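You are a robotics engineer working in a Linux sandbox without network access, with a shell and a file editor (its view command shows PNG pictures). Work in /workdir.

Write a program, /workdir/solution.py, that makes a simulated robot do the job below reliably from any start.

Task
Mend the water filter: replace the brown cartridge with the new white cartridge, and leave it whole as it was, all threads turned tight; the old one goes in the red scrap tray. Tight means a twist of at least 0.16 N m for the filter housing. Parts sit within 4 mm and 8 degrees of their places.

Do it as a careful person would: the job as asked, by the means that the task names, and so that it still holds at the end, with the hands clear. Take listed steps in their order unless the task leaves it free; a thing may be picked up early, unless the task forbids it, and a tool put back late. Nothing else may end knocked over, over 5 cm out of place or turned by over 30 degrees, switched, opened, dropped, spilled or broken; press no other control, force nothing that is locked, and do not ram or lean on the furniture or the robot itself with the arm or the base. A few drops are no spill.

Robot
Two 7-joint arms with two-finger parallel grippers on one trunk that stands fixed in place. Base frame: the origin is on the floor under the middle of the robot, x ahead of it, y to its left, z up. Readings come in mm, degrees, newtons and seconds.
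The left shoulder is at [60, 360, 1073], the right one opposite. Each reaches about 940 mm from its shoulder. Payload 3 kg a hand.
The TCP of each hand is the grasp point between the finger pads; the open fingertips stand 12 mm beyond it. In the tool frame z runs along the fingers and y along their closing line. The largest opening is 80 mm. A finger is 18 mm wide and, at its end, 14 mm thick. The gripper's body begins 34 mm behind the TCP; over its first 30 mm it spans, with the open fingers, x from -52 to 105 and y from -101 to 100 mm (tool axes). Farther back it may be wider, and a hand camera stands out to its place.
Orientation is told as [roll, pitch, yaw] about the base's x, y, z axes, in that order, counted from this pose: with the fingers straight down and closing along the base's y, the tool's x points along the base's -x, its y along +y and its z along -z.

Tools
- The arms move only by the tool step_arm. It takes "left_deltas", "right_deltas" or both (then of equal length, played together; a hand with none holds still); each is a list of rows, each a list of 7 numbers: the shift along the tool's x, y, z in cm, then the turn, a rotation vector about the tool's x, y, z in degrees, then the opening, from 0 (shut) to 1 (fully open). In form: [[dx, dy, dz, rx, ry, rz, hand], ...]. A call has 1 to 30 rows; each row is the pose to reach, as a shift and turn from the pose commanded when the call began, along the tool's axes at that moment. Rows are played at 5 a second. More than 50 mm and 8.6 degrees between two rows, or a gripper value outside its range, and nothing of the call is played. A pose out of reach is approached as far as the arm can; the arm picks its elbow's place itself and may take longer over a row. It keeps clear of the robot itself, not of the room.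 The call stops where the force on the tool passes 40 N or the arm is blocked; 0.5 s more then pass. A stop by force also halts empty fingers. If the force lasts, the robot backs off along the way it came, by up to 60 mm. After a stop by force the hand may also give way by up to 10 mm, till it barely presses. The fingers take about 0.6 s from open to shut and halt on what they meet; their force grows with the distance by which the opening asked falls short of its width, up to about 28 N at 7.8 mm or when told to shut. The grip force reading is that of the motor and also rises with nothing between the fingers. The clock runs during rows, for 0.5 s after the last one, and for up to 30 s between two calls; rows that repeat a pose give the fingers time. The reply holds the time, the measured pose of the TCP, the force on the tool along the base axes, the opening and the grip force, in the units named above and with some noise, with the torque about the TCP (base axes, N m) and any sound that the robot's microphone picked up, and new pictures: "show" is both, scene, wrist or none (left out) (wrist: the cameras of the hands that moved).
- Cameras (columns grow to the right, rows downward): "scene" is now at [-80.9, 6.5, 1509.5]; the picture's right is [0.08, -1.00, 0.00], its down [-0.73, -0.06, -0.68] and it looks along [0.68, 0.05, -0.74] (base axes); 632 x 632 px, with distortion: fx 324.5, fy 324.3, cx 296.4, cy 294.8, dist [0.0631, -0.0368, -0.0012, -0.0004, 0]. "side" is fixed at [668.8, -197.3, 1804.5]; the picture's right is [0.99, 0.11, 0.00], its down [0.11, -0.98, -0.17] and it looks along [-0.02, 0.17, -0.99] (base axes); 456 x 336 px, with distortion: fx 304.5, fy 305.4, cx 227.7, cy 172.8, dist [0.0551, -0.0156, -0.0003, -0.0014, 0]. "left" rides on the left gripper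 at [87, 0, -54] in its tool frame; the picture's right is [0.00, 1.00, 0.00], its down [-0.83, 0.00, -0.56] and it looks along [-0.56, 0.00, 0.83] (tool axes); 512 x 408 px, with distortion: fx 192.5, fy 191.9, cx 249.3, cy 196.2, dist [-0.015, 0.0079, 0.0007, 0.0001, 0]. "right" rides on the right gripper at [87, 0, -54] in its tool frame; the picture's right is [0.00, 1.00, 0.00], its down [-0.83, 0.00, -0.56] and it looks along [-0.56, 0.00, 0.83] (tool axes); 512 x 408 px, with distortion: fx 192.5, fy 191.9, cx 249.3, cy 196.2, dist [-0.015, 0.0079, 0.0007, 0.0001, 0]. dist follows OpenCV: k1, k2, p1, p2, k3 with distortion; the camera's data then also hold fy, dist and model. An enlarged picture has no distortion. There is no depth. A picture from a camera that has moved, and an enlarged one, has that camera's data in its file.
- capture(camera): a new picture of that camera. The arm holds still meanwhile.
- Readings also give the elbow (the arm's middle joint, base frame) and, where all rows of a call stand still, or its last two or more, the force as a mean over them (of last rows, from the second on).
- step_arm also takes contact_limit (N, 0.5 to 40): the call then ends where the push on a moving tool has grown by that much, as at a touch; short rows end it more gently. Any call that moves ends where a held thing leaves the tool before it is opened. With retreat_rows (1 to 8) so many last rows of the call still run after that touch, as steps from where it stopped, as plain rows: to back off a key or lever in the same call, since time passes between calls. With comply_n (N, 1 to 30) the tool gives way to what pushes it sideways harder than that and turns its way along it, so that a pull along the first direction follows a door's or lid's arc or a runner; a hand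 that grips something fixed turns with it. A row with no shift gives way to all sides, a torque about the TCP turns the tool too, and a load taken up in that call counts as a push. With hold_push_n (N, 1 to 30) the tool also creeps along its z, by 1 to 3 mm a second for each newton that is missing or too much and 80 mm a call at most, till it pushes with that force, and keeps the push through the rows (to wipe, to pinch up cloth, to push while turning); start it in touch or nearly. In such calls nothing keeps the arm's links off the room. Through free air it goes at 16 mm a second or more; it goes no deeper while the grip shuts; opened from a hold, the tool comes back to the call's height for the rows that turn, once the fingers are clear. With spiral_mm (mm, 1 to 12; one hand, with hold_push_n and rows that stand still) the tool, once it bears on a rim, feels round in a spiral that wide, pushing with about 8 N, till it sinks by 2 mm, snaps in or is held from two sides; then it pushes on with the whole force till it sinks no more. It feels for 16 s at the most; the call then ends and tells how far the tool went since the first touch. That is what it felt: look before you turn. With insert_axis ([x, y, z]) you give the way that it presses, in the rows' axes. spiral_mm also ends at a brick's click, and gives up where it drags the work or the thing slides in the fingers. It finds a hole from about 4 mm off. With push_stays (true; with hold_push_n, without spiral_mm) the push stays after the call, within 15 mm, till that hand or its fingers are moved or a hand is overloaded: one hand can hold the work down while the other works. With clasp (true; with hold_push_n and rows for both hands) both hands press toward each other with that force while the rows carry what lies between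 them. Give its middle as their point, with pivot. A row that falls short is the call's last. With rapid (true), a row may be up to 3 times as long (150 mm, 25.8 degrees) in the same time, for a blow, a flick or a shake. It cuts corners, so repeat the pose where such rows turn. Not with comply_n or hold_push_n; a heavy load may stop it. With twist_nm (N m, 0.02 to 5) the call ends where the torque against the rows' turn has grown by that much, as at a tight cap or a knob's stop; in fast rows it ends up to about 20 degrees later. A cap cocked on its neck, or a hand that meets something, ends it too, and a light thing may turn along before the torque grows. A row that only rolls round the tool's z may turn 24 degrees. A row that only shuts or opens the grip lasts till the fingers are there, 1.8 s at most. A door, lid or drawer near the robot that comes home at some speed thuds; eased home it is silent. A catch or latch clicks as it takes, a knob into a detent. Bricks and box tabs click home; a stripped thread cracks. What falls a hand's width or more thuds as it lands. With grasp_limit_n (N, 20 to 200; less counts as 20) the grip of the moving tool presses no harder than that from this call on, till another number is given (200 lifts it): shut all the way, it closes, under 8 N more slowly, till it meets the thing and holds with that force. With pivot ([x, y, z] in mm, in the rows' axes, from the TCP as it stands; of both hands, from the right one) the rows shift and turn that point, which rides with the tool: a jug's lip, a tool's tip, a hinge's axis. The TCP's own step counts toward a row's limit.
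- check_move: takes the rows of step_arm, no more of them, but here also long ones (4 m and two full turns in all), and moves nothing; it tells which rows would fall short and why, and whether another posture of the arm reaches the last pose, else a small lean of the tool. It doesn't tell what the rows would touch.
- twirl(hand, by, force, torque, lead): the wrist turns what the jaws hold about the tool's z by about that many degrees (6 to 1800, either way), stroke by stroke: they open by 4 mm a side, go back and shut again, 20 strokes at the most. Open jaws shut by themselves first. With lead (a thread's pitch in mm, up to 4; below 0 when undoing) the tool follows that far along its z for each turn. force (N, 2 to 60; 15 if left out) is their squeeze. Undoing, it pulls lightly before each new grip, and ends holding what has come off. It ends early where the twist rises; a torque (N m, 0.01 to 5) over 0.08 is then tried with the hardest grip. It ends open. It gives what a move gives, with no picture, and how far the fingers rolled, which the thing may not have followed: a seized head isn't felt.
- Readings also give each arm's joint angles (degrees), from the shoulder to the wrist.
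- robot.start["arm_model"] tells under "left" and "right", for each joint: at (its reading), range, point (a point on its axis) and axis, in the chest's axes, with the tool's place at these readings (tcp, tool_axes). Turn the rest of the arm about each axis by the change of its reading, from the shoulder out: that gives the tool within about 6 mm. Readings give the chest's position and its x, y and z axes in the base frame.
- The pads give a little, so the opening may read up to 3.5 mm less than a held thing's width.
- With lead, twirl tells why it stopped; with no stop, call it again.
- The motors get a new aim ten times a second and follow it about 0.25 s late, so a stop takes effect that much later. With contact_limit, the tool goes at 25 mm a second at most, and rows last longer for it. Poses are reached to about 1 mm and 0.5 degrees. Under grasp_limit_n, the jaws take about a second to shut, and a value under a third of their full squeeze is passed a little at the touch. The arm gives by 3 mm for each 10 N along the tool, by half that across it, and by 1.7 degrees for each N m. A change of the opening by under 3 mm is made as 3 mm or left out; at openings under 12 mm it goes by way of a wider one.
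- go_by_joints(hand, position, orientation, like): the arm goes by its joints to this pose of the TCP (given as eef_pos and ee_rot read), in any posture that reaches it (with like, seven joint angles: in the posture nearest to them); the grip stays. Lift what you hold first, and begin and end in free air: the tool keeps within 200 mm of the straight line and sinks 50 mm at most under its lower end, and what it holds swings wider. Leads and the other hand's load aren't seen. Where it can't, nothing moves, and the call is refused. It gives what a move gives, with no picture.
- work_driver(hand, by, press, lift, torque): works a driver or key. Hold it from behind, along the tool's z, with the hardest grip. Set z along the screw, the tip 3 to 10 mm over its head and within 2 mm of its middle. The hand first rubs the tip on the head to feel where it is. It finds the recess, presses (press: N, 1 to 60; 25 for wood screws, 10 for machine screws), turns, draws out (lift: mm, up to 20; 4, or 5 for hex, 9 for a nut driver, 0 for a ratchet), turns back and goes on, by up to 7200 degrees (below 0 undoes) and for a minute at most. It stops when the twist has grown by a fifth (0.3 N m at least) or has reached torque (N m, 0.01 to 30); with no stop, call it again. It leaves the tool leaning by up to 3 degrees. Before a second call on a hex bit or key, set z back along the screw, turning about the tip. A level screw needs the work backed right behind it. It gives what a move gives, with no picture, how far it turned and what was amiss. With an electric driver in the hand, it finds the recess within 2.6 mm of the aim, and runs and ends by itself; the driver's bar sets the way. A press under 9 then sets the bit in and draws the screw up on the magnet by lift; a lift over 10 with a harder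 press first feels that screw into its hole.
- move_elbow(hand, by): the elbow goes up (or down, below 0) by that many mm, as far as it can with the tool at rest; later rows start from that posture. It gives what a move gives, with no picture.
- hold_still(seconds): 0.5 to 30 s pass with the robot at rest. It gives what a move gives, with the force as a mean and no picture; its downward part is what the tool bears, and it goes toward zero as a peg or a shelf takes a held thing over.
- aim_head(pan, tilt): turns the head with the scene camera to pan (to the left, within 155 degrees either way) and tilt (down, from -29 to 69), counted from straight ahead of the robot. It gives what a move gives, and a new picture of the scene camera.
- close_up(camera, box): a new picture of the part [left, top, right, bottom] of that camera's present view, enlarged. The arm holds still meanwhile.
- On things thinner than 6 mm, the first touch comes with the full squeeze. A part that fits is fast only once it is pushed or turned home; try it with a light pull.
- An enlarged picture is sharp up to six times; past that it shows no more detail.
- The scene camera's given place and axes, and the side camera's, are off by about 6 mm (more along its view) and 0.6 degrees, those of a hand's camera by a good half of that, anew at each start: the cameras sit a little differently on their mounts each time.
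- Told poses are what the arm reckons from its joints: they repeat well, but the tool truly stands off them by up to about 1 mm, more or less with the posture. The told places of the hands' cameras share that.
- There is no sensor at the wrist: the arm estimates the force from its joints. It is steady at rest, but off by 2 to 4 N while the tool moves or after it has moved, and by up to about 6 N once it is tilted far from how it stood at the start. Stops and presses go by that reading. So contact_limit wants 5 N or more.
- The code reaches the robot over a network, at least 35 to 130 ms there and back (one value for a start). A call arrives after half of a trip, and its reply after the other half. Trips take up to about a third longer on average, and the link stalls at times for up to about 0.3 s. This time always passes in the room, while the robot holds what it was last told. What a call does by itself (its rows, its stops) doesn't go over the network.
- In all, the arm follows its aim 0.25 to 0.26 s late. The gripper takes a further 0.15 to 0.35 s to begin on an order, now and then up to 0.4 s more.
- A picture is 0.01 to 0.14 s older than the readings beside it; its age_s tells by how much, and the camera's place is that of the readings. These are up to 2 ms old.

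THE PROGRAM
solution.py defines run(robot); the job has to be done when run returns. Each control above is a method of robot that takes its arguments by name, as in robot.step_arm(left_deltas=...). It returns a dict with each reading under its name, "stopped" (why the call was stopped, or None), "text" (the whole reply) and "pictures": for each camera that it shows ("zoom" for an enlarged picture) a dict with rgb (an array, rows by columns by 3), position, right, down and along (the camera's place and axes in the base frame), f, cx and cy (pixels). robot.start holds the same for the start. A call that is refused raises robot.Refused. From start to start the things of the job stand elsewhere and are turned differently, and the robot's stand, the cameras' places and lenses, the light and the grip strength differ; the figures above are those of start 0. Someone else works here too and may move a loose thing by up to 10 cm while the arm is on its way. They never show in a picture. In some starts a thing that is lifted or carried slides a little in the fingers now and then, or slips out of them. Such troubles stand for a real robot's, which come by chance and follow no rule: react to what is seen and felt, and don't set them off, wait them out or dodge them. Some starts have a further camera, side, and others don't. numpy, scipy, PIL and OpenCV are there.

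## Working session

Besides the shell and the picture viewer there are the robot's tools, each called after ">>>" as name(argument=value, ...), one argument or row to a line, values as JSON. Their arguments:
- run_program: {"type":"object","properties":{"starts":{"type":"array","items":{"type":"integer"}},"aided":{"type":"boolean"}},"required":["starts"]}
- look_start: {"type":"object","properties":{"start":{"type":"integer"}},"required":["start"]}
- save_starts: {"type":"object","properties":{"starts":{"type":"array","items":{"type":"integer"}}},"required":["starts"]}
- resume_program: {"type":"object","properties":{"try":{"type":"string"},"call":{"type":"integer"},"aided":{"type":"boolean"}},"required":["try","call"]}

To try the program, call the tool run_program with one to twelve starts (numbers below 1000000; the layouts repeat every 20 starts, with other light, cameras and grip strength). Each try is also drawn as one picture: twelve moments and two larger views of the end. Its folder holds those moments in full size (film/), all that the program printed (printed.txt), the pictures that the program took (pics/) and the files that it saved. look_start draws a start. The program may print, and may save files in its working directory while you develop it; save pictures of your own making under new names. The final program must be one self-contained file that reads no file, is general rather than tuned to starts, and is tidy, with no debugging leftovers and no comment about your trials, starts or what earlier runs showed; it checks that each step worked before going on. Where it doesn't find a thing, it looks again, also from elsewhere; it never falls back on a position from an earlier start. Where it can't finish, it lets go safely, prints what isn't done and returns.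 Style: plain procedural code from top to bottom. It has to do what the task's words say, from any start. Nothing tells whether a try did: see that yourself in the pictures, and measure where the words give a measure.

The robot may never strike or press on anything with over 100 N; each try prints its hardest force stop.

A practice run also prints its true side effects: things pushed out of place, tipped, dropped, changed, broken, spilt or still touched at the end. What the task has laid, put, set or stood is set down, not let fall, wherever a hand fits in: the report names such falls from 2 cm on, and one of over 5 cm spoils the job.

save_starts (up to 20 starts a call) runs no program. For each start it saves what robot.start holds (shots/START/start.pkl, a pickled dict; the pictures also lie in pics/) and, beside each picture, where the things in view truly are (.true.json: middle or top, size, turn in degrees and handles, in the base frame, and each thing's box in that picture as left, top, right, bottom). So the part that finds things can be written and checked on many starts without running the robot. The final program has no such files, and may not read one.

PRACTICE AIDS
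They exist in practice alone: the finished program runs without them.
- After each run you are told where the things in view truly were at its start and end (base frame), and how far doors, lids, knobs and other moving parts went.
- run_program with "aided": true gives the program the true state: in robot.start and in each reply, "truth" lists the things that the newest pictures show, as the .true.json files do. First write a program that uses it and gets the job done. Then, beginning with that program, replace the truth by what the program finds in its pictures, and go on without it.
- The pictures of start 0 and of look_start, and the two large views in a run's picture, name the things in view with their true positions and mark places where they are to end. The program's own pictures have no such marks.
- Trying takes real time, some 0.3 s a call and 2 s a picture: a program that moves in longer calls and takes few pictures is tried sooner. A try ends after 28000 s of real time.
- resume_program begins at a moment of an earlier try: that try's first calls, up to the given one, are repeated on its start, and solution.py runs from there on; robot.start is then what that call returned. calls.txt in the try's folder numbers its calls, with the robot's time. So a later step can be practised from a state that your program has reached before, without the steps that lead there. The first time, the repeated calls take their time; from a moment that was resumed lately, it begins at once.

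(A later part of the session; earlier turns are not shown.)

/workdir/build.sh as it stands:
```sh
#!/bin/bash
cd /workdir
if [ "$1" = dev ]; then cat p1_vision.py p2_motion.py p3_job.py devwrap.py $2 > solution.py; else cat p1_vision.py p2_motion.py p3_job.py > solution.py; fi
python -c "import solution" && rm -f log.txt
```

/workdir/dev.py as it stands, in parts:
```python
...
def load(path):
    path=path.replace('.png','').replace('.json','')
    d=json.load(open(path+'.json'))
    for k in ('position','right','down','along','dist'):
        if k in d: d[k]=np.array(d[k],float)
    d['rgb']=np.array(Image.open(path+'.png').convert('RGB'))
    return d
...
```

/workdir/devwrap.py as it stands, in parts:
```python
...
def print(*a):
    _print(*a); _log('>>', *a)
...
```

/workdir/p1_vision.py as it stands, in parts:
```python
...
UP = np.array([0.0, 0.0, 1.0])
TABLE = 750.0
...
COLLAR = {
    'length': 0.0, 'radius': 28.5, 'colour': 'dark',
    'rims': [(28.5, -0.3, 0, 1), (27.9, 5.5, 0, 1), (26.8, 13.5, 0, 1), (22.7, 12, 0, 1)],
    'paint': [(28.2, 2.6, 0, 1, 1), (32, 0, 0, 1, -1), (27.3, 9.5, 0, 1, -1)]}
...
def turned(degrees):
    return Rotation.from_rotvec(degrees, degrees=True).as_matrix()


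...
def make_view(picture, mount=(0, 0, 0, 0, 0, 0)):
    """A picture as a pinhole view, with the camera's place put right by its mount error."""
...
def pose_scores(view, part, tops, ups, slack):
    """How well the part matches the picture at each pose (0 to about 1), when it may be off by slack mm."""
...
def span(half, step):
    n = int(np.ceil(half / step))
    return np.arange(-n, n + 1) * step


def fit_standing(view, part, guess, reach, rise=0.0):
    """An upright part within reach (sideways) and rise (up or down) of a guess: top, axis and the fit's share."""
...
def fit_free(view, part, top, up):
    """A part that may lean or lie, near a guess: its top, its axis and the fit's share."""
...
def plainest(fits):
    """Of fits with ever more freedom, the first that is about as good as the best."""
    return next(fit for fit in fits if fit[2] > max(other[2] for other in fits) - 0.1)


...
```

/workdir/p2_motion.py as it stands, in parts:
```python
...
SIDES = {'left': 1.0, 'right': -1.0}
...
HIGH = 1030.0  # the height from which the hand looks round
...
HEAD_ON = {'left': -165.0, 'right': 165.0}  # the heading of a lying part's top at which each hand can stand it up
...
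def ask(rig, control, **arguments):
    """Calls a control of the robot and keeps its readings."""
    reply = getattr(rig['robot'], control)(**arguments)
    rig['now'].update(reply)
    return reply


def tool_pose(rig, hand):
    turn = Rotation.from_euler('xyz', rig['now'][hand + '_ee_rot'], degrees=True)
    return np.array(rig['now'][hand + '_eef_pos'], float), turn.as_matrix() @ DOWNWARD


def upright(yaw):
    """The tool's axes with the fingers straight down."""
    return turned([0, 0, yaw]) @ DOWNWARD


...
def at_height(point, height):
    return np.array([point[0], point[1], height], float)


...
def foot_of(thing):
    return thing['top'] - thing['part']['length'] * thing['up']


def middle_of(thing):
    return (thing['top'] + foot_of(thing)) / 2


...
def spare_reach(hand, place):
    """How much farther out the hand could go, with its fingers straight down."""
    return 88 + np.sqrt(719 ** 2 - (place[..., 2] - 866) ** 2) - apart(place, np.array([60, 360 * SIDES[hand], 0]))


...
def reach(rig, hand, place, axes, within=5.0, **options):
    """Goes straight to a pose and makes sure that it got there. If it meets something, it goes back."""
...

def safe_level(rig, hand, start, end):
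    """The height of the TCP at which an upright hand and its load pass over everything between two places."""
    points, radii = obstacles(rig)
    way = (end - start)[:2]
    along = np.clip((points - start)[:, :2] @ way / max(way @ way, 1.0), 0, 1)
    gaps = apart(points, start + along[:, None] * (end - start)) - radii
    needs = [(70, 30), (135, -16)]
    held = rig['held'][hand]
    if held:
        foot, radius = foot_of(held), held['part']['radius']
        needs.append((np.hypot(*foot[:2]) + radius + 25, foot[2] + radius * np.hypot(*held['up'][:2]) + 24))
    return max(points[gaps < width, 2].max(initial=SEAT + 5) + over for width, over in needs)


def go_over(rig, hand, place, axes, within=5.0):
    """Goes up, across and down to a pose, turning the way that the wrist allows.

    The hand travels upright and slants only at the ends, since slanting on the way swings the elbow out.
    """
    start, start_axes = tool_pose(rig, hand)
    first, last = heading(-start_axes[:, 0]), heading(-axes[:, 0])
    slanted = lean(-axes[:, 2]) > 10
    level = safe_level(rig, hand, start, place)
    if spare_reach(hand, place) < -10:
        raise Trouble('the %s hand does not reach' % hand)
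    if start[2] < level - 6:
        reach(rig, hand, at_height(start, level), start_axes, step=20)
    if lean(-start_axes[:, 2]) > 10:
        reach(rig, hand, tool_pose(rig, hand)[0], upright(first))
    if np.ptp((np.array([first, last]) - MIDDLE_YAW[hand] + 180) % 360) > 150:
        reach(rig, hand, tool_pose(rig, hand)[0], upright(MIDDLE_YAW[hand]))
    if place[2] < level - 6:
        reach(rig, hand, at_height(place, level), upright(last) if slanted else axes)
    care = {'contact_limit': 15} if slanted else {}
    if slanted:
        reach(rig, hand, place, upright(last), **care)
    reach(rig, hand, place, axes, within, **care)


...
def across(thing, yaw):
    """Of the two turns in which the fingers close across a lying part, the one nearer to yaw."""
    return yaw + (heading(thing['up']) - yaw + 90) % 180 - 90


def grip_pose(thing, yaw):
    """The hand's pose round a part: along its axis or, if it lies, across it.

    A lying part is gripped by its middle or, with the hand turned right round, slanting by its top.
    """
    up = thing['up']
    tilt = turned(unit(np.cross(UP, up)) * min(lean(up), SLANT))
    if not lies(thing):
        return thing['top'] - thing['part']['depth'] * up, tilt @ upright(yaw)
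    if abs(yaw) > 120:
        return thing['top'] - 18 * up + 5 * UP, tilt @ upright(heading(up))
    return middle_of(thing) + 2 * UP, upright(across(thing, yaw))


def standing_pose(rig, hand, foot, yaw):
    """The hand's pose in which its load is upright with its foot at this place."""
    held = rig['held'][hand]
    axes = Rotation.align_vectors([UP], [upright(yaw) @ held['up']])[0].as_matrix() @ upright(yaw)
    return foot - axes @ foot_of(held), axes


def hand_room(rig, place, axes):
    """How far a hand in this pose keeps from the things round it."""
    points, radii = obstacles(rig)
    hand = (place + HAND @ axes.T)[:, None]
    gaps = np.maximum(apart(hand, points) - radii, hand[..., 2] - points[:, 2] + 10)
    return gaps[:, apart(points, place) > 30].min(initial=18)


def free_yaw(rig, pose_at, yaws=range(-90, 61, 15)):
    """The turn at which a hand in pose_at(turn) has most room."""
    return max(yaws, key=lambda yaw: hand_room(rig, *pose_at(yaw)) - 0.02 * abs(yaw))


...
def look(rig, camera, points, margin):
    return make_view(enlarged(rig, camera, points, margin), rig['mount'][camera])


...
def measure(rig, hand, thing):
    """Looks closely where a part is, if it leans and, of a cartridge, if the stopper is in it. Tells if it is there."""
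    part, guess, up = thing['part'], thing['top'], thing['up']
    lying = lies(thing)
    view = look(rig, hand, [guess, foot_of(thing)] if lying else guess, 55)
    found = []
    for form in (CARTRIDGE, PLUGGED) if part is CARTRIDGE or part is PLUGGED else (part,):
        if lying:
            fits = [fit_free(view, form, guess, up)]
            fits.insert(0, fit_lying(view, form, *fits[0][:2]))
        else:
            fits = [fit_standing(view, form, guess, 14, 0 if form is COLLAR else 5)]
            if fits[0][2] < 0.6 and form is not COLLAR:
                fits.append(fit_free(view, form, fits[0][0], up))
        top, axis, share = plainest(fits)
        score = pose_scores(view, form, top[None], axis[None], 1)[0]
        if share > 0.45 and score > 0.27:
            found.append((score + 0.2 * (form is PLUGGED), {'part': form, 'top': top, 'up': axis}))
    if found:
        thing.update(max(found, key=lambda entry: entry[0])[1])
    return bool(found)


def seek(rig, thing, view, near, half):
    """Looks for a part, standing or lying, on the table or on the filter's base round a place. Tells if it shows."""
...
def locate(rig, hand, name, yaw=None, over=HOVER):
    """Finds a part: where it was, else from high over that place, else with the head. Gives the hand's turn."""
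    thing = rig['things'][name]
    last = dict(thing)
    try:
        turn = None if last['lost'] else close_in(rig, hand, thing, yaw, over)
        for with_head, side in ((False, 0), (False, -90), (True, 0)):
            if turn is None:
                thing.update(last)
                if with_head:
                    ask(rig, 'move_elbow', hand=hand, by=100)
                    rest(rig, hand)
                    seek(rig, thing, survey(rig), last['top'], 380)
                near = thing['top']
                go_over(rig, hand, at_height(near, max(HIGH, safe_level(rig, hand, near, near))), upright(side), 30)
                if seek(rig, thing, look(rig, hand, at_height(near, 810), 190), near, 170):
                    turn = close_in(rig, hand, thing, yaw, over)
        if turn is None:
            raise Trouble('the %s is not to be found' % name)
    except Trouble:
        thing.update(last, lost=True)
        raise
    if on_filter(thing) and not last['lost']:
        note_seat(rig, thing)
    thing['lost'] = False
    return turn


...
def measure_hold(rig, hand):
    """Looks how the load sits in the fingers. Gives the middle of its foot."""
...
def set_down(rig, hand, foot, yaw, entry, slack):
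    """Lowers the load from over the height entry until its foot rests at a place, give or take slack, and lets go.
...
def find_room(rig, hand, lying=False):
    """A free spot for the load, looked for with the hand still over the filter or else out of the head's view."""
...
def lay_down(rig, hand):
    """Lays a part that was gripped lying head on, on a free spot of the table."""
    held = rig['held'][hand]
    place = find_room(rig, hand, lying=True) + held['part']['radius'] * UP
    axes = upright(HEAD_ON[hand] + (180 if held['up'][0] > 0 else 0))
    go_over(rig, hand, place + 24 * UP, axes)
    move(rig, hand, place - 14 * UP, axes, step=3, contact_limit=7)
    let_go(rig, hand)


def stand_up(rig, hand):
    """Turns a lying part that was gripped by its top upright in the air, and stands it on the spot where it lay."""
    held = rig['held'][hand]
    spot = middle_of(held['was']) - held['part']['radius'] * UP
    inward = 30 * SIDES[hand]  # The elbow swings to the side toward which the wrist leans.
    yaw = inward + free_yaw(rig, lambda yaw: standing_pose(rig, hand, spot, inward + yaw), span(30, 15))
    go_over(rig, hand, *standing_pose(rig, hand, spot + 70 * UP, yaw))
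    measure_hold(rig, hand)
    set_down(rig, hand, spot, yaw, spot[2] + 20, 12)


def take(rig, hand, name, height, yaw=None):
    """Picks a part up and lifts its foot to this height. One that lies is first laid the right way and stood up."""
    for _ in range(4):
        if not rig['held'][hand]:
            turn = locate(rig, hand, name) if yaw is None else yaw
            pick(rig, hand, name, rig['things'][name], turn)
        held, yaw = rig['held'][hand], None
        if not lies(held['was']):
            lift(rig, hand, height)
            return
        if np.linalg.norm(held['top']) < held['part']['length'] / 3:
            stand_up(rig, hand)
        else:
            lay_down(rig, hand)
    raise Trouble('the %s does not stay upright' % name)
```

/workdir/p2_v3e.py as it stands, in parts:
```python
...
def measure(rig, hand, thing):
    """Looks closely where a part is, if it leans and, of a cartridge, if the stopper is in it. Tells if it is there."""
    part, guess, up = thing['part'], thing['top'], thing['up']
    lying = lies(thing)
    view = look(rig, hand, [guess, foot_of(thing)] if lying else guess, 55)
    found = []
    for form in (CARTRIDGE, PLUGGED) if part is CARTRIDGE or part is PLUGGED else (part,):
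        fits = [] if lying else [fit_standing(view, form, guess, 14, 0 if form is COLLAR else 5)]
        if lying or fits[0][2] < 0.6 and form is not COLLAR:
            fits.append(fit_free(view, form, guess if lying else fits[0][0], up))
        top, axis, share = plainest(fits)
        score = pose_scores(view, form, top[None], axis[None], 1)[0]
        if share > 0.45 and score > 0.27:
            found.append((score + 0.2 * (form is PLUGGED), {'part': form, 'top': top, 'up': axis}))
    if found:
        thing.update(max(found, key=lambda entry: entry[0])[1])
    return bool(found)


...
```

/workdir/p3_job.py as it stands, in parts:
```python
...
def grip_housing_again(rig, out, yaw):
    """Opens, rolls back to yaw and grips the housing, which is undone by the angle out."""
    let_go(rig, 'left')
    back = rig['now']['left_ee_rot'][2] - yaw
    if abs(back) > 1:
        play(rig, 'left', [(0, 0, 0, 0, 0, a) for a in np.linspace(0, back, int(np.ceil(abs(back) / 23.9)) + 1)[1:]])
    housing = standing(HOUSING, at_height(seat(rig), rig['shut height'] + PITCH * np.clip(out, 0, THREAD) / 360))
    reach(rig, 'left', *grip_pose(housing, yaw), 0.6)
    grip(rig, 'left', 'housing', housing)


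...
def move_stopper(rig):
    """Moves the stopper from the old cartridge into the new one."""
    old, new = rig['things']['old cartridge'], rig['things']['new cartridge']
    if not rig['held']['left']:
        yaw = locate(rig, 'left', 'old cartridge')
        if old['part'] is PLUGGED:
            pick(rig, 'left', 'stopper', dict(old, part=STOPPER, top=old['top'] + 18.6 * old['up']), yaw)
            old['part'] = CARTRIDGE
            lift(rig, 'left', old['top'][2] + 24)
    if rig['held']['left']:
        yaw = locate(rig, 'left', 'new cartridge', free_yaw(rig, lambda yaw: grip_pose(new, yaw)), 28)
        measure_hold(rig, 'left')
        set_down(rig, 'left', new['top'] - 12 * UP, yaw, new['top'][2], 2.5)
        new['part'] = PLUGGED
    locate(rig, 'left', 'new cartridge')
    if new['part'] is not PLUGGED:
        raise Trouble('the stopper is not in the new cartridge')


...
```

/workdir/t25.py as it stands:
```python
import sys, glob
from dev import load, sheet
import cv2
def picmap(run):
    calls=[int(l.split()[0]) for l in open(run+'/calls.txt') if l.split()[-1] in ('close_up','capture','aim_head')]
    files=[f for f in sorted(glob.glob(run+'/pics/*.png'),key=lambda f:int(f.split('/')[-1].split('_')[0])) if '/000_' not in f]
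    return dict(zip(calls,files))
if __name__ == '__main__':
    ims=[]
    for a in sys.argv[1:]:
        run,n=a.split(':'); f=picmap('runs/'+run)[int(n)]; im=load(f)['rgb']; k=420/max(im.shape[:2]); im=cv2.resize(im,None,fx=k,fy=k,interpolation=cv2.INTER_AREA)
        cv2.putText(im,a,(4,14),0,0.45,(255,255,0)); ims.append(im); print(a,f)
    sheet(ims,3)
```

View /tmp/m.png

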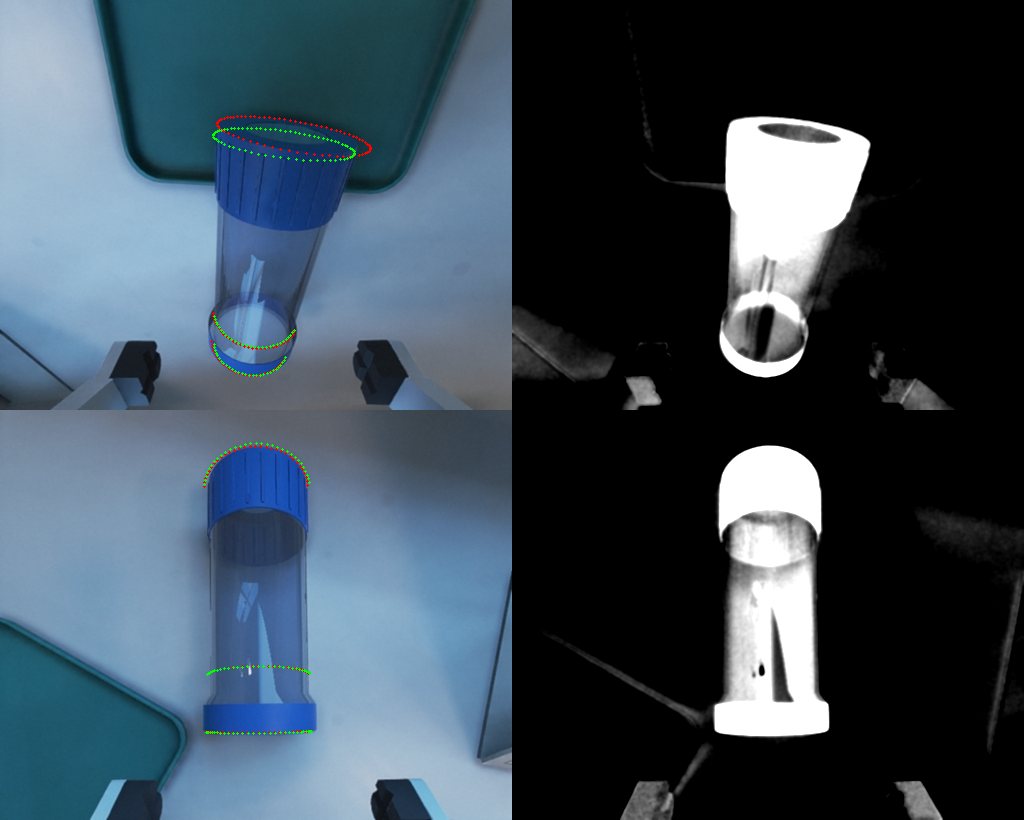

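```bash
cd /workdir && cp p1_v3e.py p1_vision.py && cp p2_v3e.py p2_motion.py && cat > t26.py <<'EOF'
import sys, pickle, numpy as np, glob, re
np.set_printoptions(suppress=True, precision=1, linewidth=200)
for f in ('p1_vision.py','p2_motion.py','p3_job.py'): exec(open(f).read())
from dev import load, sheet
from t25 import picmap
for run in sorted(glob.glob('runs/019_*')+glob.glob('runs/023_*')+glob.glob('runs/02[124]_*')+['runs/044_start6']):
    try: rig,_=pickle.load(open(sorted(glob.glob(run+'/rig_*.pkl'))[-1],'rb')); pm=picmap(run); k=0
    except Exception as e: continue
    for l in open(run+'/log.txt'):
        m=re.match(r'\[(\d+)\]\s+measure True (\w+) \[(.*?)\] lean ([89]\d) err \[(.*)\]',l)
        if not m: continue
        k+=1
        if k>(3 if '044' not in run else 6): break
        P=globals()[m[2]]; top=np.array(m[3].split(),float)
        hand='right' if top[1]<-50 else 'left'
        v=make_view(load(pm[int(m[1])]),rig['mount'][hand])
        best=max(((pose_scores(v,P,top[None],u[None],2)[0],tuple(u)) for u in [turned([0,0,y])@turned([0,float(m[4]),0])@UP for y in range(0,360,2)]))
        u=np.array(best[1]); fr=fit_free(v,P,top,u); fl=fit_free(v,P,top-P['length']*u,-u)
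        sc=lambda f:pose_scores(v,P,f[0][None],f[1][None],1)[0]
        print(run[5:],m[1],m[2],'err',m[5],'| sh %.2f sc %.2f'%(fr[2],sc(fr)),'| flipped sh %.2f sc %.2f'%(fl[2],sc(fl)),'FLIP' if plainest([fr,fl]) is fl else '')
EOF
python t26.py
```

```text
019_start15 158 CARTRIDGE err -0.5 -1.3 | sh 1.00 sc 0.90 | flipped sh 0.95 sc 0.79 
023_start16 139 CARTRIDGE err 1.1 0.8 | sh 0.99 sc 0.81 | flipped sh 0.98 sc 0.90 
023_start16 143 CARTRIDGE err 1.1 0.6 | sh 0.98 sc 0.80 | flipped sh 0.96 sc 0.91 
044_start6 183 HOUSING err -41.9 -43.3 | sh 0.56 sc 0.36 | flipped sh 0.44 sc 0.17 
044_start6 185 HOUSING err -41.6 -41.8 | sh 0.62 sc 0.42 | flipped sh 0.49 sc 0.21 
044_start6 203 HOUSING err -1.2 -1.4 | sh 0.89 sc 0.77 | flipped sh 0.68 sc 0.40 
044_start6 225 HOUSING err -0.   0.2 | sh 0.67 sc 0.41 | flipped sh 0.99 sc 0.70 FLIP
044_start6 241 HOUSING err -0.5 -0.4 | sh 0.70 sc 0.35 | flipped sh 1.00 sc 0.90 FLIP
044_start6 252 HOUSING err -0.6 -0.2 | sh 0.60 sc 0.45 | flipped sh 0.98 sc 0.91 FLIP
```

```bash
cd /workdir && python - <<'EOF'
def edit(path):
    global s, cur
    cur = path; s = open(path).read()
def rep(a, b):
    global s
    assert s.count(a) == 1, (s.count(a), a)
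    s = s.replace(a, b); open(cur, 'w').write(s)

edit('p2_motion.py')
rep('''        fits = [] if lying else [fit_standing(view, form, guess, 14, 0 if form is COLLAR else 5)]
        if lying or fits[0][2] < 0.6 and form is not COLLAR:
            fits.append(fit_free(view, form, guess if lying else fits[0][0], up))
''', '''        if lying:
            fits = [fit_free(view, form, guess, up), fit_free(view, form, foot_of(thing), -up)]
        else:
            fits = [fit_standing(view, form, guess, 14, 0 if form is COLLAR else 5)]
            if fits[0][2] < 0.6 and form is not COLLAR:
                fits.append(fit_free(view, form, fits[0][0], up))
''')
rep("        if share > 0.45 and score > 0.27:\n", "        if share > 0.45 and score > (0.5 if lying else 0.27):\n")

# the look from high up
rep('''                near = thing['top']
                go_over(rig, hand, at_height(near, max(HIGH, safe_level(rig, hand, near, near))), upright(side), 30)
                if seek(rig, thing, look(rig, hand, at_height(near, 810), 190), near, 170):
''', '''                near = thing['top']
                above = at_height(near, max(HIGH, safe_level(rig, hand, near, near)))
                above[0] += np.clip(spare_reach(hand, above), -150, 0)
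                go_over(rig, hand, above, upright(side), 30)
                if seek(rig, thing, look(rig, hand, at_height(near, 810), 250), near, 190):
''')

# the elbow after a slant; care near things
rep('''        reach(rig, hand, tool_pose(rig, hand)[0], upright(first))
''', '''        reach(rig, hand, tool_pose(rig, hand)[0], upright(first))
        ask(rig, 'move_elbow', hand=hand, by=200)
''')
rep("    care = {'contact_limit': 15} if slanted else {}\n", "    care = {'contact_limit': 15} if slanted or hand_room(rig, place, axes) < 0 else {}\n")

a, b = s.index('def hand_room'), s.index('def free_yaw')
room = s[a:b]; s = s[:a] + s[b:]
rep('def safe_level', room + 'def safe_level')

rep('''def grip_pose(thing, yaw):
    """The hand's pose round a part: along its axis or, if it lies, across it.

    A lying part is gripped by its middle or, with the hand turned right round, slanting by its top.
    """''', '''def grip_pose(rig, thing, yaw):
    """The hand's pose round a part: along its axis or, if it lies, across it.

    A lying part is gripped near its middle, where there is room, or, with the hand turned right round, by its top.
    """''')
rep('''    return middle_of(thing) + 2 * UP, upright(across(thing, yaw))
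''', '''    poses = [(middle_of(thing) + along * up + 2 * UP, upright(across(thing, yaw))) for along in (0, 22, -22, 44, -44)]
    return max(poses, key=lambda pose: min(hand_room(rig, *pose), 8))
''')
s = s.replace('grip_pose(thing, ', 'grip_pose(rig, thing, ')

rep('''def free_yaw(rig, pose_at, yaws=range(-90, 61, 15)):
    """The turn at which a hand in pose_at(turn) has most room."""
    return max(yaws, key=lambda yaw: hand_room(rig, *pose_at(yaw)) - 0.02 * abs(yaw))
''', '''def free_yaw(rig, pose_at, yaws=range(-90, 61, 15), best=0):
    """The turn at which a hand in pose_at(turn) has most room; of equal ones, the nearest to best."""
    return max(yaws, key=lambda yaw: hand_room(rig, *pose_at(yaw)) - 0.02 * abs(yaw - best))
''')
rep('''    place = find_room(rig, hand, lying=True) + held['part']['radius'] * UP
    axes = upright(HEAD_ON[hand] + (180 if held['up'][0] > 0 else 0))
''', '''    axes = upright(HEAD_ON[hand] + (180 if held['up'][0] > 0 else 0))
    place = find_room(rig, hand, lying=True) + held['part']['radius'] * UP - axes @ middle_of(held)
''')
rep('''    """Turns a lying part that was gripped by its top upright in the air, and stands it on the spot where it lay."""
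    held = rig['held'][hand]
    spot = middle_of(held['was']) - held['part']['radius'] * UP
    inward = 30 * SIDES[hand]  # The elbow swings to the side toward which the wrist leans.
    yaw = inward + free_yaw(rig, lambda yaw: standing_pose(rig, hand, spot, inward + yaw), span(30, 15))
    go_over(rig, hand, *standing_pose(rig, hand, spot + 70 * UP, yaw))
    measure_hold(rig, hand)
    set_down(rig, hand, spot, yaw, spot[2] + 20, 12)
''', '''    """Turns a lying part that was gripped by its top upright in the air, and stands it on a free spot."""
    spot = find_room(rig, hand)
    inward = 30 * SIDES[hand]  # The elbow swings to the side toward which the wrist leans.
    yaw = free_yaw(rig, lambda yaw: standing_pose(rig, hand, spot, yaw), inward + span(30, 15), inward)
    go_over(rig, hand, *standing_pose(rig, hand, spot + 70 * UP, yaw))
    measure_hold(rig, hand)
    set_down(rig, hand, spot, yaw, TABLE + 20, 8)
''')
rep("        if np.linalg.norm(held['top']) < held['part']['length'] / 3:\n", "        if held['up'][2] < -0.35:\n")
edit('p3_job.py')
rep("grip_pose(housing, yaw)", "grip_pose(rig, housing, yaw)")
rep("grip_pose(new, yaw)", "grip_pose(rig, new, yaw)")
EOF
grep -n "grip_pose" p2_motion.py p3_job.py; awk 'length > 120 {print FILENAME": "FNR}' p?_*n.py p3_job.py; sed -n '/^def take(/,$p' p2_motion.py; sed -n '/^def clear_hands/,/^STEPS/p' p3_job.py
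```

```text
p2_motion.py:226:def grip_pose(rig, thing, yaw):
p2_motion.py:256:        return free_yaw(rig, lambda yaw: grip_pose(rig, thing, yaw))
p2_motion.py:258:    if abs(yaw - HEAD_ON[hand]) < 30 and thing['up'][0] < 0 and hand_room(rig, *grip_pose(rig, thing, yaw)) > 0:
p2_motion.py:346:            place, axes = grip_pose(rig, thing, turn)
p2_motion.py:416:    place, axes = grip_pose(rig, thing, yaw)
p3_job.py:57:    reach(rig, 'left', *grip_pose(rig, housing, yaw), 0.6)
p3_job.py:130:        yaw = locate(rig, 'left', 'new cartridge', free_yaw(rig, lambda yaw: grip_pose(rig, new, yaw)), 28)
def take(rig, hand, name, height, yaw=None):
    """Picks a part up and lifts its foot to this height. One that lies is first laid the right way and stood up."""
    for _ in range(4):
        if not rig['held'][hand]:
            turn = locate(rig, hand, name) if yaw is None else yaw
            pick(rig, hand, name, rig['things'][name], turn)
        held, yaw = rig['held'][hand], None
        if not lies(held['was']):
            lift(rig, hand, height)
            return
        if held['up'][2] < -0.35:
            stand_up(rig, hand)
        else:
            lay_down(rig, hand)
    raise Trouble('the %s does not stay upright' % name)
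def clear_hands(rig):
    """Puts down what a hand may still hold, and takes both hands away."""
    for hand in SIDES:
        if rig['held'][hand] and lies(rig['held'][hand]['was']):
            lay_down(rig, hand)
        elif rig['held'][hand]:
            park(rig, hand)
        rest(rig, hand)


STEPS = {find_things: 'find the filter and the new cartridge', open_filter: 'take the housing off',
```

```bash
cd /workdir; ./build.sh dev fault3.py
```

```text
(no output)
```

>>> run_program(
  starts=[0,2,3,4,6,7,9,12,14,15,17,19],
  aided=true,
)

```text
start 0: the program ran to its end; ended at 388 s after 255 calls; force stops 0; side effects: none; picture: runs/045_start0/film.png
truly, at the start (base frame, mm): water filter base middle [635.0, -18.0, 815.0], turned -76.0 degrees; white cartridge middle [686.0, 276.0, 811.0], turned -65.0 degrees; cartridge stopper middle [616.0, 23.0, 899.0], turned -76.0 degrees; filter housing middle [616.0, 23.0, 852.0], turned -76.0 degrees; brown cartridge middle [616.0, 23.0, 838.0], turned -76.0 degrees; filter scrap top [674.0, -308.0, 754.0], turned -71.0 degrees; teal tray middle [686.0, 276.0, 756.0], turned -65.0 degrees; red scrap tray middle [674.0, -308.0, 767.0], turned -71.0 degrees
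truly, at the end (base frame, mm): water filter base middle [635.0, -17.0, 815.0], turned -76.0 degrees; white cartridge middle [616.0, 23.0, 838.0], turned -64.0 degrees; cartridge stopper middle [616.0, 23.0, 899.0], turned -60.0 degrees; filter housing middle [616.0, 24.0, 861.0], turned 91.0 degrees; brown cartridge middle [672.0, -308.0, 811.0], turned -46.0 degrees; filter scrap top [675.0, -308.0, 754.0], turned -71.0 degrees; red scrap tray middle [675.0, -308.0, 767.0], turned -71.0 degrees; teal tray middle [686.0, 276.0, 756.0], turned -65.0 degrees
Could not put the housing back: INJECTED topple.
The filter is mended.

start 2: the program ran to its end; ended at 303 s after 215 calls; force stops 0; side effects: none; picture: runs/045_start2/film.png
truly, at the start (base frame, mm): water filter base middle [676.0, -76.0, 815.0], turned -156.0 degrees; white cartridge middle [696.0, 169.0, 811.0], turned -78.0 degrees; cartridge stopper middle [713.0, -50.0, 899.0], turned -156.0 degrees; filter housing middle [713.0, -50.0, 852.0], turned -156.0 degrees; brown cartridge middle [713.0, -50.0, 838.0], turned -156.0 degrees; filter scrap top [671.0, -323.0, 754.0], turned -66.0 degrees; teal tray middle [696.0, 169.0, 756.0], turned -78.0 degrees; red scrap tray middle [671.0, -323.0, 767.0], turned -66.0 degrees
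truly, at the end (base frame, mm): water filter base middle [677.0, -77.0, 815.0], turned -152.0 degrees; white cartridge middle [712.0, -49.0, 838.0], turned -64.0 degrees; cartridge stopper middle [712.0, -49.0, 899.0], turned -153.0 degrees; filter housing middle [675.0, 42.0, 780.0], turned -77.0 degrees; brown cartridge middle [668.0, -323.0, 811.0], turned -151.0 degrees; filter scrap top [672.0, -323.0, 754.0], turned -66.0 degrees; red scrap tray middle [672.0, -323.0, 767.0], turned -66.0 degrees; teal tray middle [696.0, 169.0, 756.0], turned -78.0 degrees
Could not put the housing back: INJECTED topple.
Could not put the housing back: the left hand met something.
Could not put the housing back: the left hand met something.
Could not put the housing back: the left hand met something.
Could not put the housing back: the left hand met something.
Could not put the housing back: the left hand met something.
Not done: put the housing back; screw the housing tight.

start 3: the program ran to its end; ended at 393 s after 255 calls; force stops 0; side effects: none; picture: runs/045_start3/film.png
truly, at the start (base frame, mm): water filter base middle [735.0, 8.0, 815.0], turned -93.0 degrees; white cartridge middle [714.0, 278.0, 811.0], turned -103.0 degrees; cartridge stopper middle [729.0, 52.0, 899.0], turned -93.0 degrees; filter housing middle [729.0, 52.0, 852.0], turned -93.0 degrees; brown cartridge middle [729.0, 52.0, 838.0], turned -93.0 degrees; filter scrap top [708.0, -236.0, 754.0], turned -71.0 degrees; teal tray middle [714.0, 278.0, 756.0], turned -103.0 degrees
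truly, at the end (base frame, mm): water filter base middle [736.0, 8.0, 815.0], turned -93.0 degrees; white cartridge middle [730.0, 52.0, 838.0], turned -73.0 degrees; cartridge stopper middle [730.0, 52.0, 899.0], turned -123.0 degrees; filter housing middle [729.0, 52.0, 861.0], turned 86.0 degrees; brown cartridge middle [706.0, -237.0, 811.0], turned -122.0 degrees; filter scrap top [708.0, -236.0, 754.0], turned -71.0 degrees; red scrap tray middle [708.0, -236.0, 767.0], turned -71.0 degrees; teal tray middle [714.0, 278.0, 756.0], turned -103.0 degrees
Could not put the housing back: INJECTED topple.
The filter is mended.

start 4: the program ran to its end; ended at 368 s after 247 calls; force stops 0; side effects: none; picture: runs/045_start4/film.png
truly, at the start (base frame, mm): water filter base middle [545.0, -48.0, 815.0], turned -76.0 degrees; white cartridge middle [578.0, 259.0, 811.0], turned -63.0 degrees; cartridge stopper middle [526.0, -7.0, 899.0], turned -76.0 degrees; filter housing middle [526.0, -7.0, 852.0], turned -76.0 degrees; brown cartridge middle [526.0, -7.0, 838.0], turned -76.0 degrees; filter scrap top [561.0, -287.0, 754.0], turned -82.0 degrees; red scrap tray middle [561.0, -287.0, 767.0], turned -82.0 degrees; water filter leaflet middle [812.0, -187.0, 883.0], turned -86.0 degrees; teal tray middle [578.0, 259.0, 756.0], turned -63.0 degrees
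truly, at the end (base frame, mm): water filter base middle [545.0, -47.0, 815.0], turned -76.0 degrees; white cartridge middle [526.0, -7.0, 838.0], turned -62.0 degrees; cartridge stopper middle [526.0, -7.0, 899.0], turned -60.0 degrees; filter housing middle [526.0, -6.0, 861.0], turned 7.0 degrees; brown cartridge middle [560.0, -288.0, 811.0], turned -60.0 degrees; filter scrap top [561.0, -287.0, 754.0], turned -82.0 degrees; teal tray middle [578.0, 261.0, 756.0], turned -63.0 degrees; red scrap tray middle [561.0, -287.0, 767.0], turned -82.0 degrees
Could not put the housing back: INJECTED topple.
The filter is mended.

start 6: the program ran to its end; ended at 388 s after 251 calls; force stops 0; side effects: none; picture: runs/045_start6/film.png
truly, at the start (base frame, mm): water filter base middle [578.0, 17.0, 815.0], turned -73.0 degrees; white cartridge middle [613.0, 339.0, 811.0], turned -105.0 degrees; cartridge stopper middle [557.0, 57.0, 899.0], turned -73.0 degrees; filter housing middle [557.0, 57.0, 852.0], turned -73.0 degrees; brown cartridge middle [557.0, 57.0, 838.0], turned -73.0 degrees; filter scrap top [607.0, -232.0, 754.0], turned -77.0 degrees; red scrap tray middle [607.0, -232.0, 767.0], turned -77.0 degrees; water filter leaflet middle [822.0, -159.0, 883.0], turned -87.0 degrees
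truly, at the end (base frame, mm): water filter base middle [578.0, 18.0, 815.0], turned -73.0 degrees; white cartridge middle [557.0, 58.0, 838.0], turned -105.0 degrees; cartridge stopper middle [557.0, 58.0, 899.0], turned -58.0 degrees; filter housing middle [557.0, 58.0, 861.0], turned -29.0 degrees; brown cartridge middle [606.0, -232.0, 811.0], turned -59.0 degrees; filter scrap top [608.0, -232.0, 754.0], turned -77.0 degrees; teal tray middle [613.0, 339.0, 756.0], turned -105.0 degrees; red scrap tray middle [608.0, -232.0, 767.0], turned -77.0 degrees; water filter leaflet middle [822.0, -159.0, 883.0], turned -87.0 degrees
Could not put the housing back: INJECTED topple.
The filter is mended.

start 7: the program ran to its end; ended at 352 s after 225 calls; force stops 5, the hardest at 48 N; side effects: none; picture: runs/045_start7/film.png
truly, at the start (base frame, mm): water filter base middle [633.0, 103.0, 815.0], turned -74.0 degrees; white cartridge middle [635.0, 354.0, 811.0], turned -74.0 degrees; cartridge stopper middle [612.0, 144.0, 899.0], turned -74.0 degrees; filter housing middle [612.0, 144.0, 852.0], turned -74.0 degrees; brown cartridge middle [612.0, 144.0, 838.0], turned -74.0 degrees; filter scrap top [610.0, -193.0, 754.0], turned -76.0 degrees; water filter leaflet middle [897.0, -104.0, 883.0], turned -81.0 degrees; teal tray middle [635.0, 354.0, 756.0], turned -74.0 degrees; red scrap tray middle [610.0, -193.0, 767.0], turned -76.0 degrees
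truly, at the end (base frame, mm): water filter base middle [633.0, 104.0, 815.0], turned -75.0 degrees; white cartridge middle [613.0, 145.0, 838.0], turned -74.0 degrees; cartridge stopper middle [613.0, 144.0, 899.0], turned -59.0 degrees; filter housing middle [819.0, 639.0, 780.0], turned 71.0 degrees; brown cartridge middle [609.0, -194.0, 811.0], turned -45.0 degrees; filter scrap top [610.0, -192.0, 754.0], turned -76.0 degrees; red scrap tray middle [610.0, -192.0, 767.0], turned -76.0 degrees; teal tray middle [635.0, 354.0, 756.0], turned -74.0 degrees
Could not put the housing back: INJECTED topple.
Could not put the housing back: the left hand met something.
Could not put the housing back: the left hand met something.
Could not put the housing back: the left hand met something.
Could not put the housing back: the left hand met something.
Could not put the housing back: the left hand met something.
Not done: put the housing back; screw the housing tight.

start 9: the program ran to its end; ended at 357 s after 240 calls; force stops 0; side effects: none; picture: runs/045_start9/film.png
truly, at the start (base frame, mm): water filter base middle [669.0, 36.0, 815.0], turned -50.0 degrees; white cartridge middle [655.0, 330.0, 811.0], turned -102.0 degrees; cartridge stopper middle [633.0, 65.0, 899.0], turned -50.0 degrees; filter housing middle [633.0, 65.0, 852.0], turned -50.0 degrees; brown cartridge middle [633.0, 65.0, 838.0], turned -50.0 degrees; filter scrap top [667.0, -205.0, 754.0], turned -92.0 degrees; teal tray middle [655.0, 330.0, 756.0], turned -102.0 degrees; red scrap tray middle [667.0, -205.0, 767.0], turned -92.0 degrees
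truly, at the end (base frame, mm): water filter base middle [669.0, 36.0, 815.0], turned -50.0 degrees; white cartridge middle [633.0, 64.0, 838.0], turned -102.0 degrees; cartridge stopper middle [633.0, 64.0, 899.0], turned -50.0 degrees; filter housing middle [633.0, 65.0, 861.0], turned 15.0 degrees; brown cartridge middle [667.0, -206.0, 811.0], turned -50.0 degrees; filter scrap top [667.0, -205.0, 754.0], turned -92.0 degrees; teal tray middle [655.0, 330.0, 756.0], turned -102.0 degrees; red scrap tray middle [667.0, -205.0, 767.0], turned -92.0 degrees
Could not put the housing back: INJECTED topple.
The filter is mended.

start 12: the program ran to its end; ended at 435 s after 288 calls; force stops 0; side effects: none; picture: runs/045_start12/film.png
truly, at the start (base frame, mm): water filter base middle [564.0, 12.0, 815.0], turned -100.0 degrees; white cartridge middle [618.0, 296.0, 811.0], turned -122.0 degrees; cartridge stopper middle [563.0, 57.0, 899.0], turned -100.0 degrees; filter housing middle [563.0, 57.0, 852.0], turned -100.0 degrees; brown cartridge middle [563.0, 57.0, 838.0], turned -100.0 degrees; filter scrap top [563.0, -234.0, 754.0], turned -74.0 degrees; water filter leaflet middle [788.0, -171.0, 883.0], turned -86.0 degrees; teal tray middle [618.0, 296.0, 756.0], turned -122.0 degrees; red scrap tray middle [563.0, -234.0, 767.0], turned -74.0 degrees
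truly, at the end (base frame, mm): water filter base middle [564.0, 12.0, 815.0], turned -100.0 degrees; white cartridge middle [563.0, 57.0, 838.0], turned -122.0 degrees; cartridge stopper middle [563.0, 57.0, 899.0], turned -120.0 degrees; filter housing middle [882.0, 186.0, 780.0], turned -110.0 degrees; brown cartridge middle [563.0, -235.0, 811.0], turned -117.0 degrees; filter scrap top [564.0, -234.0, 754.0], turned -74.0 degrees; red scrap tray middle [564.0, -234.0, 767.0], turned -74.0 degrees; teal tray middle [618.0, 296.0, 756.0], turned -122.0 degrees; water filter leaflet middle [788.0, -171.0, 883.0], turned -86.0 degrees
Could not take the housing off: the housing slipped out.
Could not put the housing back: INJECTED topple.
Could not put the housing back: the housing slipped out.
Could not put the housing back: the housing slipped out.
Could not put the housing back: the left hand does not reach.
Could not put the housing back: the left hand does not reach.
Could not put the housing back: the left hand does not reach.
Could not put the housing back: the left hand does not reach.
Could not put the housing back: the left hand does not reach.
Not done: put the housing back; screw the housing tight.

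start 14: the program ran to its end; ended at 438 s after 280 calls; force stops 0; side effects: none; picture: runs/045_start14/film.png
truly, at the start (base frame, mm): water filter base middle [731.0, 12.0, 815.0], turned -78.0 degrees; white cartridge middle [757.0, 330.0, 811.0], turned -87.0 degrees; cartridge stopper middle [713.0, 54.0, 899.0], turned -78.0 degrees; filter housing middle [713.0, 54.0, 852.0], turned -78.0 degrees; brown cartridge middle [713.0, 54.0, 838.0], turned -78.0 degrees; filter scrap top [705.0, -242.0, 754.0], turned -69.0 degrees; red scrap tray middle [705.0, -242.0, 767.0], turned -69.0 degrees; teal tray middle [757.0, 330.0, 756.0], turned -87.0 degrees
truly, at the end (base frame, mm): water filter base middle [730.0, 12.0, 815.0], turned -79.0 degrees; white cartridge middle [713.0, 54.0, 838.0], turned -42.0 degrees; cartridge stopper middle [713.0, 54.0, 899.0], turned -51.0 degrees; filter housing middle [713.0, 54.0, 861.0], turned 140.0 degrees; brown cartridge middle [702.0, -243.0, 811.0], turned -48.0 degrees; filter scrap top [705.0, -242.0, 754.0], turned -69.0 degrees; red scrap tray middle [705.0, -242.0, 767.0], turned -69.0 degrees; teal tray middle [757.0, 330.0, 756.0], turned -87.0 degrees
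Could not put the housing back: INJECTED topple.
The filter is mended.

start 15: the program ran to its end; ended at 383 s after 250 calls; force stops 0; side effects: none; picture: runs/045_start15/film.png
truly, at the start (base frame, mm): water filter base middle [568.0, 51.0, 815.0], turned -58.0 degrees; white cartridge middle [615.0, 300.0, 811.0], turned -108.0 degrees; cartridge stopper middle [537.0, 85.0, 899.0], turned -58.0 degrees; filter housing middle [537.0, 85.0, 852.0], turned -58.0 degrees; brown cartridge middle [537.0, 85.0, 838.0], turned -58.0 degrees; filter scrap top [617.0, -221.0, 754.0], turned -70.0 degrees; water filter leaflet middle [821.0, -179.0, 883.0], turned -88.0 degrees; red scrap tray middle [617.0, -221.0, 767.0], turned -70.0 degrees; teal tray middle [615.0, 300.0, 756.0], turned -108.0 degrees
truly, at the end (base frame, mm): water filter base middle [568.0, 52.0, 815.0], turned -58.0 degrees; white cartridge middle [538.0, 86.0, 838.0], turned -109.0 degrees; cartridge stopper middle [538.0, 85.0, 899.0], turned -58.0 degrees; filter housing middle [538.0, 85.0, 861.0], turned -83.0 degrees; brown cartridge middle [614.0, -222.0, 811.0], turned -60.0 degrees; filter scrap top [617.0, -221.0, 754.0], turned -70.0 degrees; red scrap tray middle [617.0, -221.0, 767.0], turned -70.0 degrees; teal tray middle [615.0, 300.0, 756.0], turned -108.0 degrees; water filter leaflet middle [821.0, -179.0, 883.0], turned -88.0 degrees
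Could not put the old cartridge in the red tray: the old cartridge slid down in the fingers.
Could not put the housing back: INJECTED topple.
The filter is mended.

start 17: the program ran to its end; ended at 353 s after 241 calls; force stops 0; side effects: none; picture: runs/045_start17/film.png
truly, at the start (base frame, mm): water filter base middle [724.0, 2.0, 815.0], turned -107.0 degrees; white cartridge middle [720.0, 287.0, 811.0], turned -127.0 degrees; cartridge stopper middle [729.0, 47.0, 899.0], turned -107.0 degrees; filter housing middle [729.0, 47.0, 852.0], turned -107.0 degrees; brown cartridge middle [729.0, 47.0, 838.0], turned -107.0 degrees; filter scrap top [690.0, -279.0, 754.0], turned -107.0 degrees; teal tray middle [720.0, 287.0, 756.0], turned -127.0 degrees; red scrap tray middle [690.0, -279.0, 767.0], turned -107.0 degrees
truly, at the end (base frame, mm): water filter base middle [724.0, 2.0, 815.0], turned -107.0 degrees; white cartridge middle [729.0, 48.0, 838.0], turned -98.0 degrees; cartridge stopper middle [729.0, 49.0, 899.0], turned -122.0 degrees; filter housing middle [729.0, 47.0, 861.0], turned 97.0 degrees; brown cartridge middle [688.0, -278.0, 811.0], turned -121.0 degrees; filter scrap top [691.0, -279.0, 754.0], turned -107.0 degrees; red scrap tray middle [691.0, -279.0, 767.0], turned -107.0 degrees; teal tray middle [720.0, 287.0, 756.0], turned -127.0 degrees
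Could not put the housing back: INJECTED topple.
The filter is mended.

start 19: the program ran to its end; ended at 392 s after 257 calls; force stops 0; side effects: none; picture: runs/045_start19/film.png
truly, at the start (base frame, mm): water filter base middle [673.0, 75.0, 815.0], turned -106.0 degrees; white cartridge middle [676.0, 326.0, 811.0], turned -108.0 degrees; cartridge stopper middle [677.0, 120.0, 899.0], turned -106.0 degrees; filter housing middle [677.0, 120.0, 852.0], turned -106.0 degrees; brown cartridge middle [677.0, 120.0, 838.0], turned -106.0 degrees; filter scrap top [657.0, -218.0, 754.0], turned -90.0 degrees; red scrap tray middle [657.0, -218.0, 767.0], turned -90.0 degrees; teal tray middle [676.0, 326.0, 756.0], turned -108.0 degrees; water filter leaflet middle [937.0, -153.0, 883.0], turned -97.0 degrees
truly, at the end (base frame, mm): water filter base middle [673.0, 75.0, 815.0], turned -106.0 degrees; white cartridge middle [677.0, 121.0, 838.0], turned -109.0 degrees; cartridge stopper middle [677.0, 121.0, 899.0], turned -137.0 degrees; filter housing middle [677.0, 120.0, 861.0], turned -151.0 degrees; brown cartridge middle [656.0, -217.0, 811.0], turned -120.0 degrees; filter scrap top [657.0, -217.0, 754.0], turned -90.0 degrees; red scrap tray middle [657.0, -217.0, 767.0], turned -90.0 degrees; teal tray middle [676.0, 326.0, 756.0], turned -108.0 degrees
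Could not put the housing back: INJECTED topple.
The filter is mended.
```

```bash
cd /workdir; ./build.sh && cp solution.py final_v3.py && python -m pyflakes solution.py 2>/dev/null; awk 'length > 120' solution.py; grep -n "_log\|dev\|truth\|open(" solution.py; wc -l solution.py
```

```text
1192 solution.py
```

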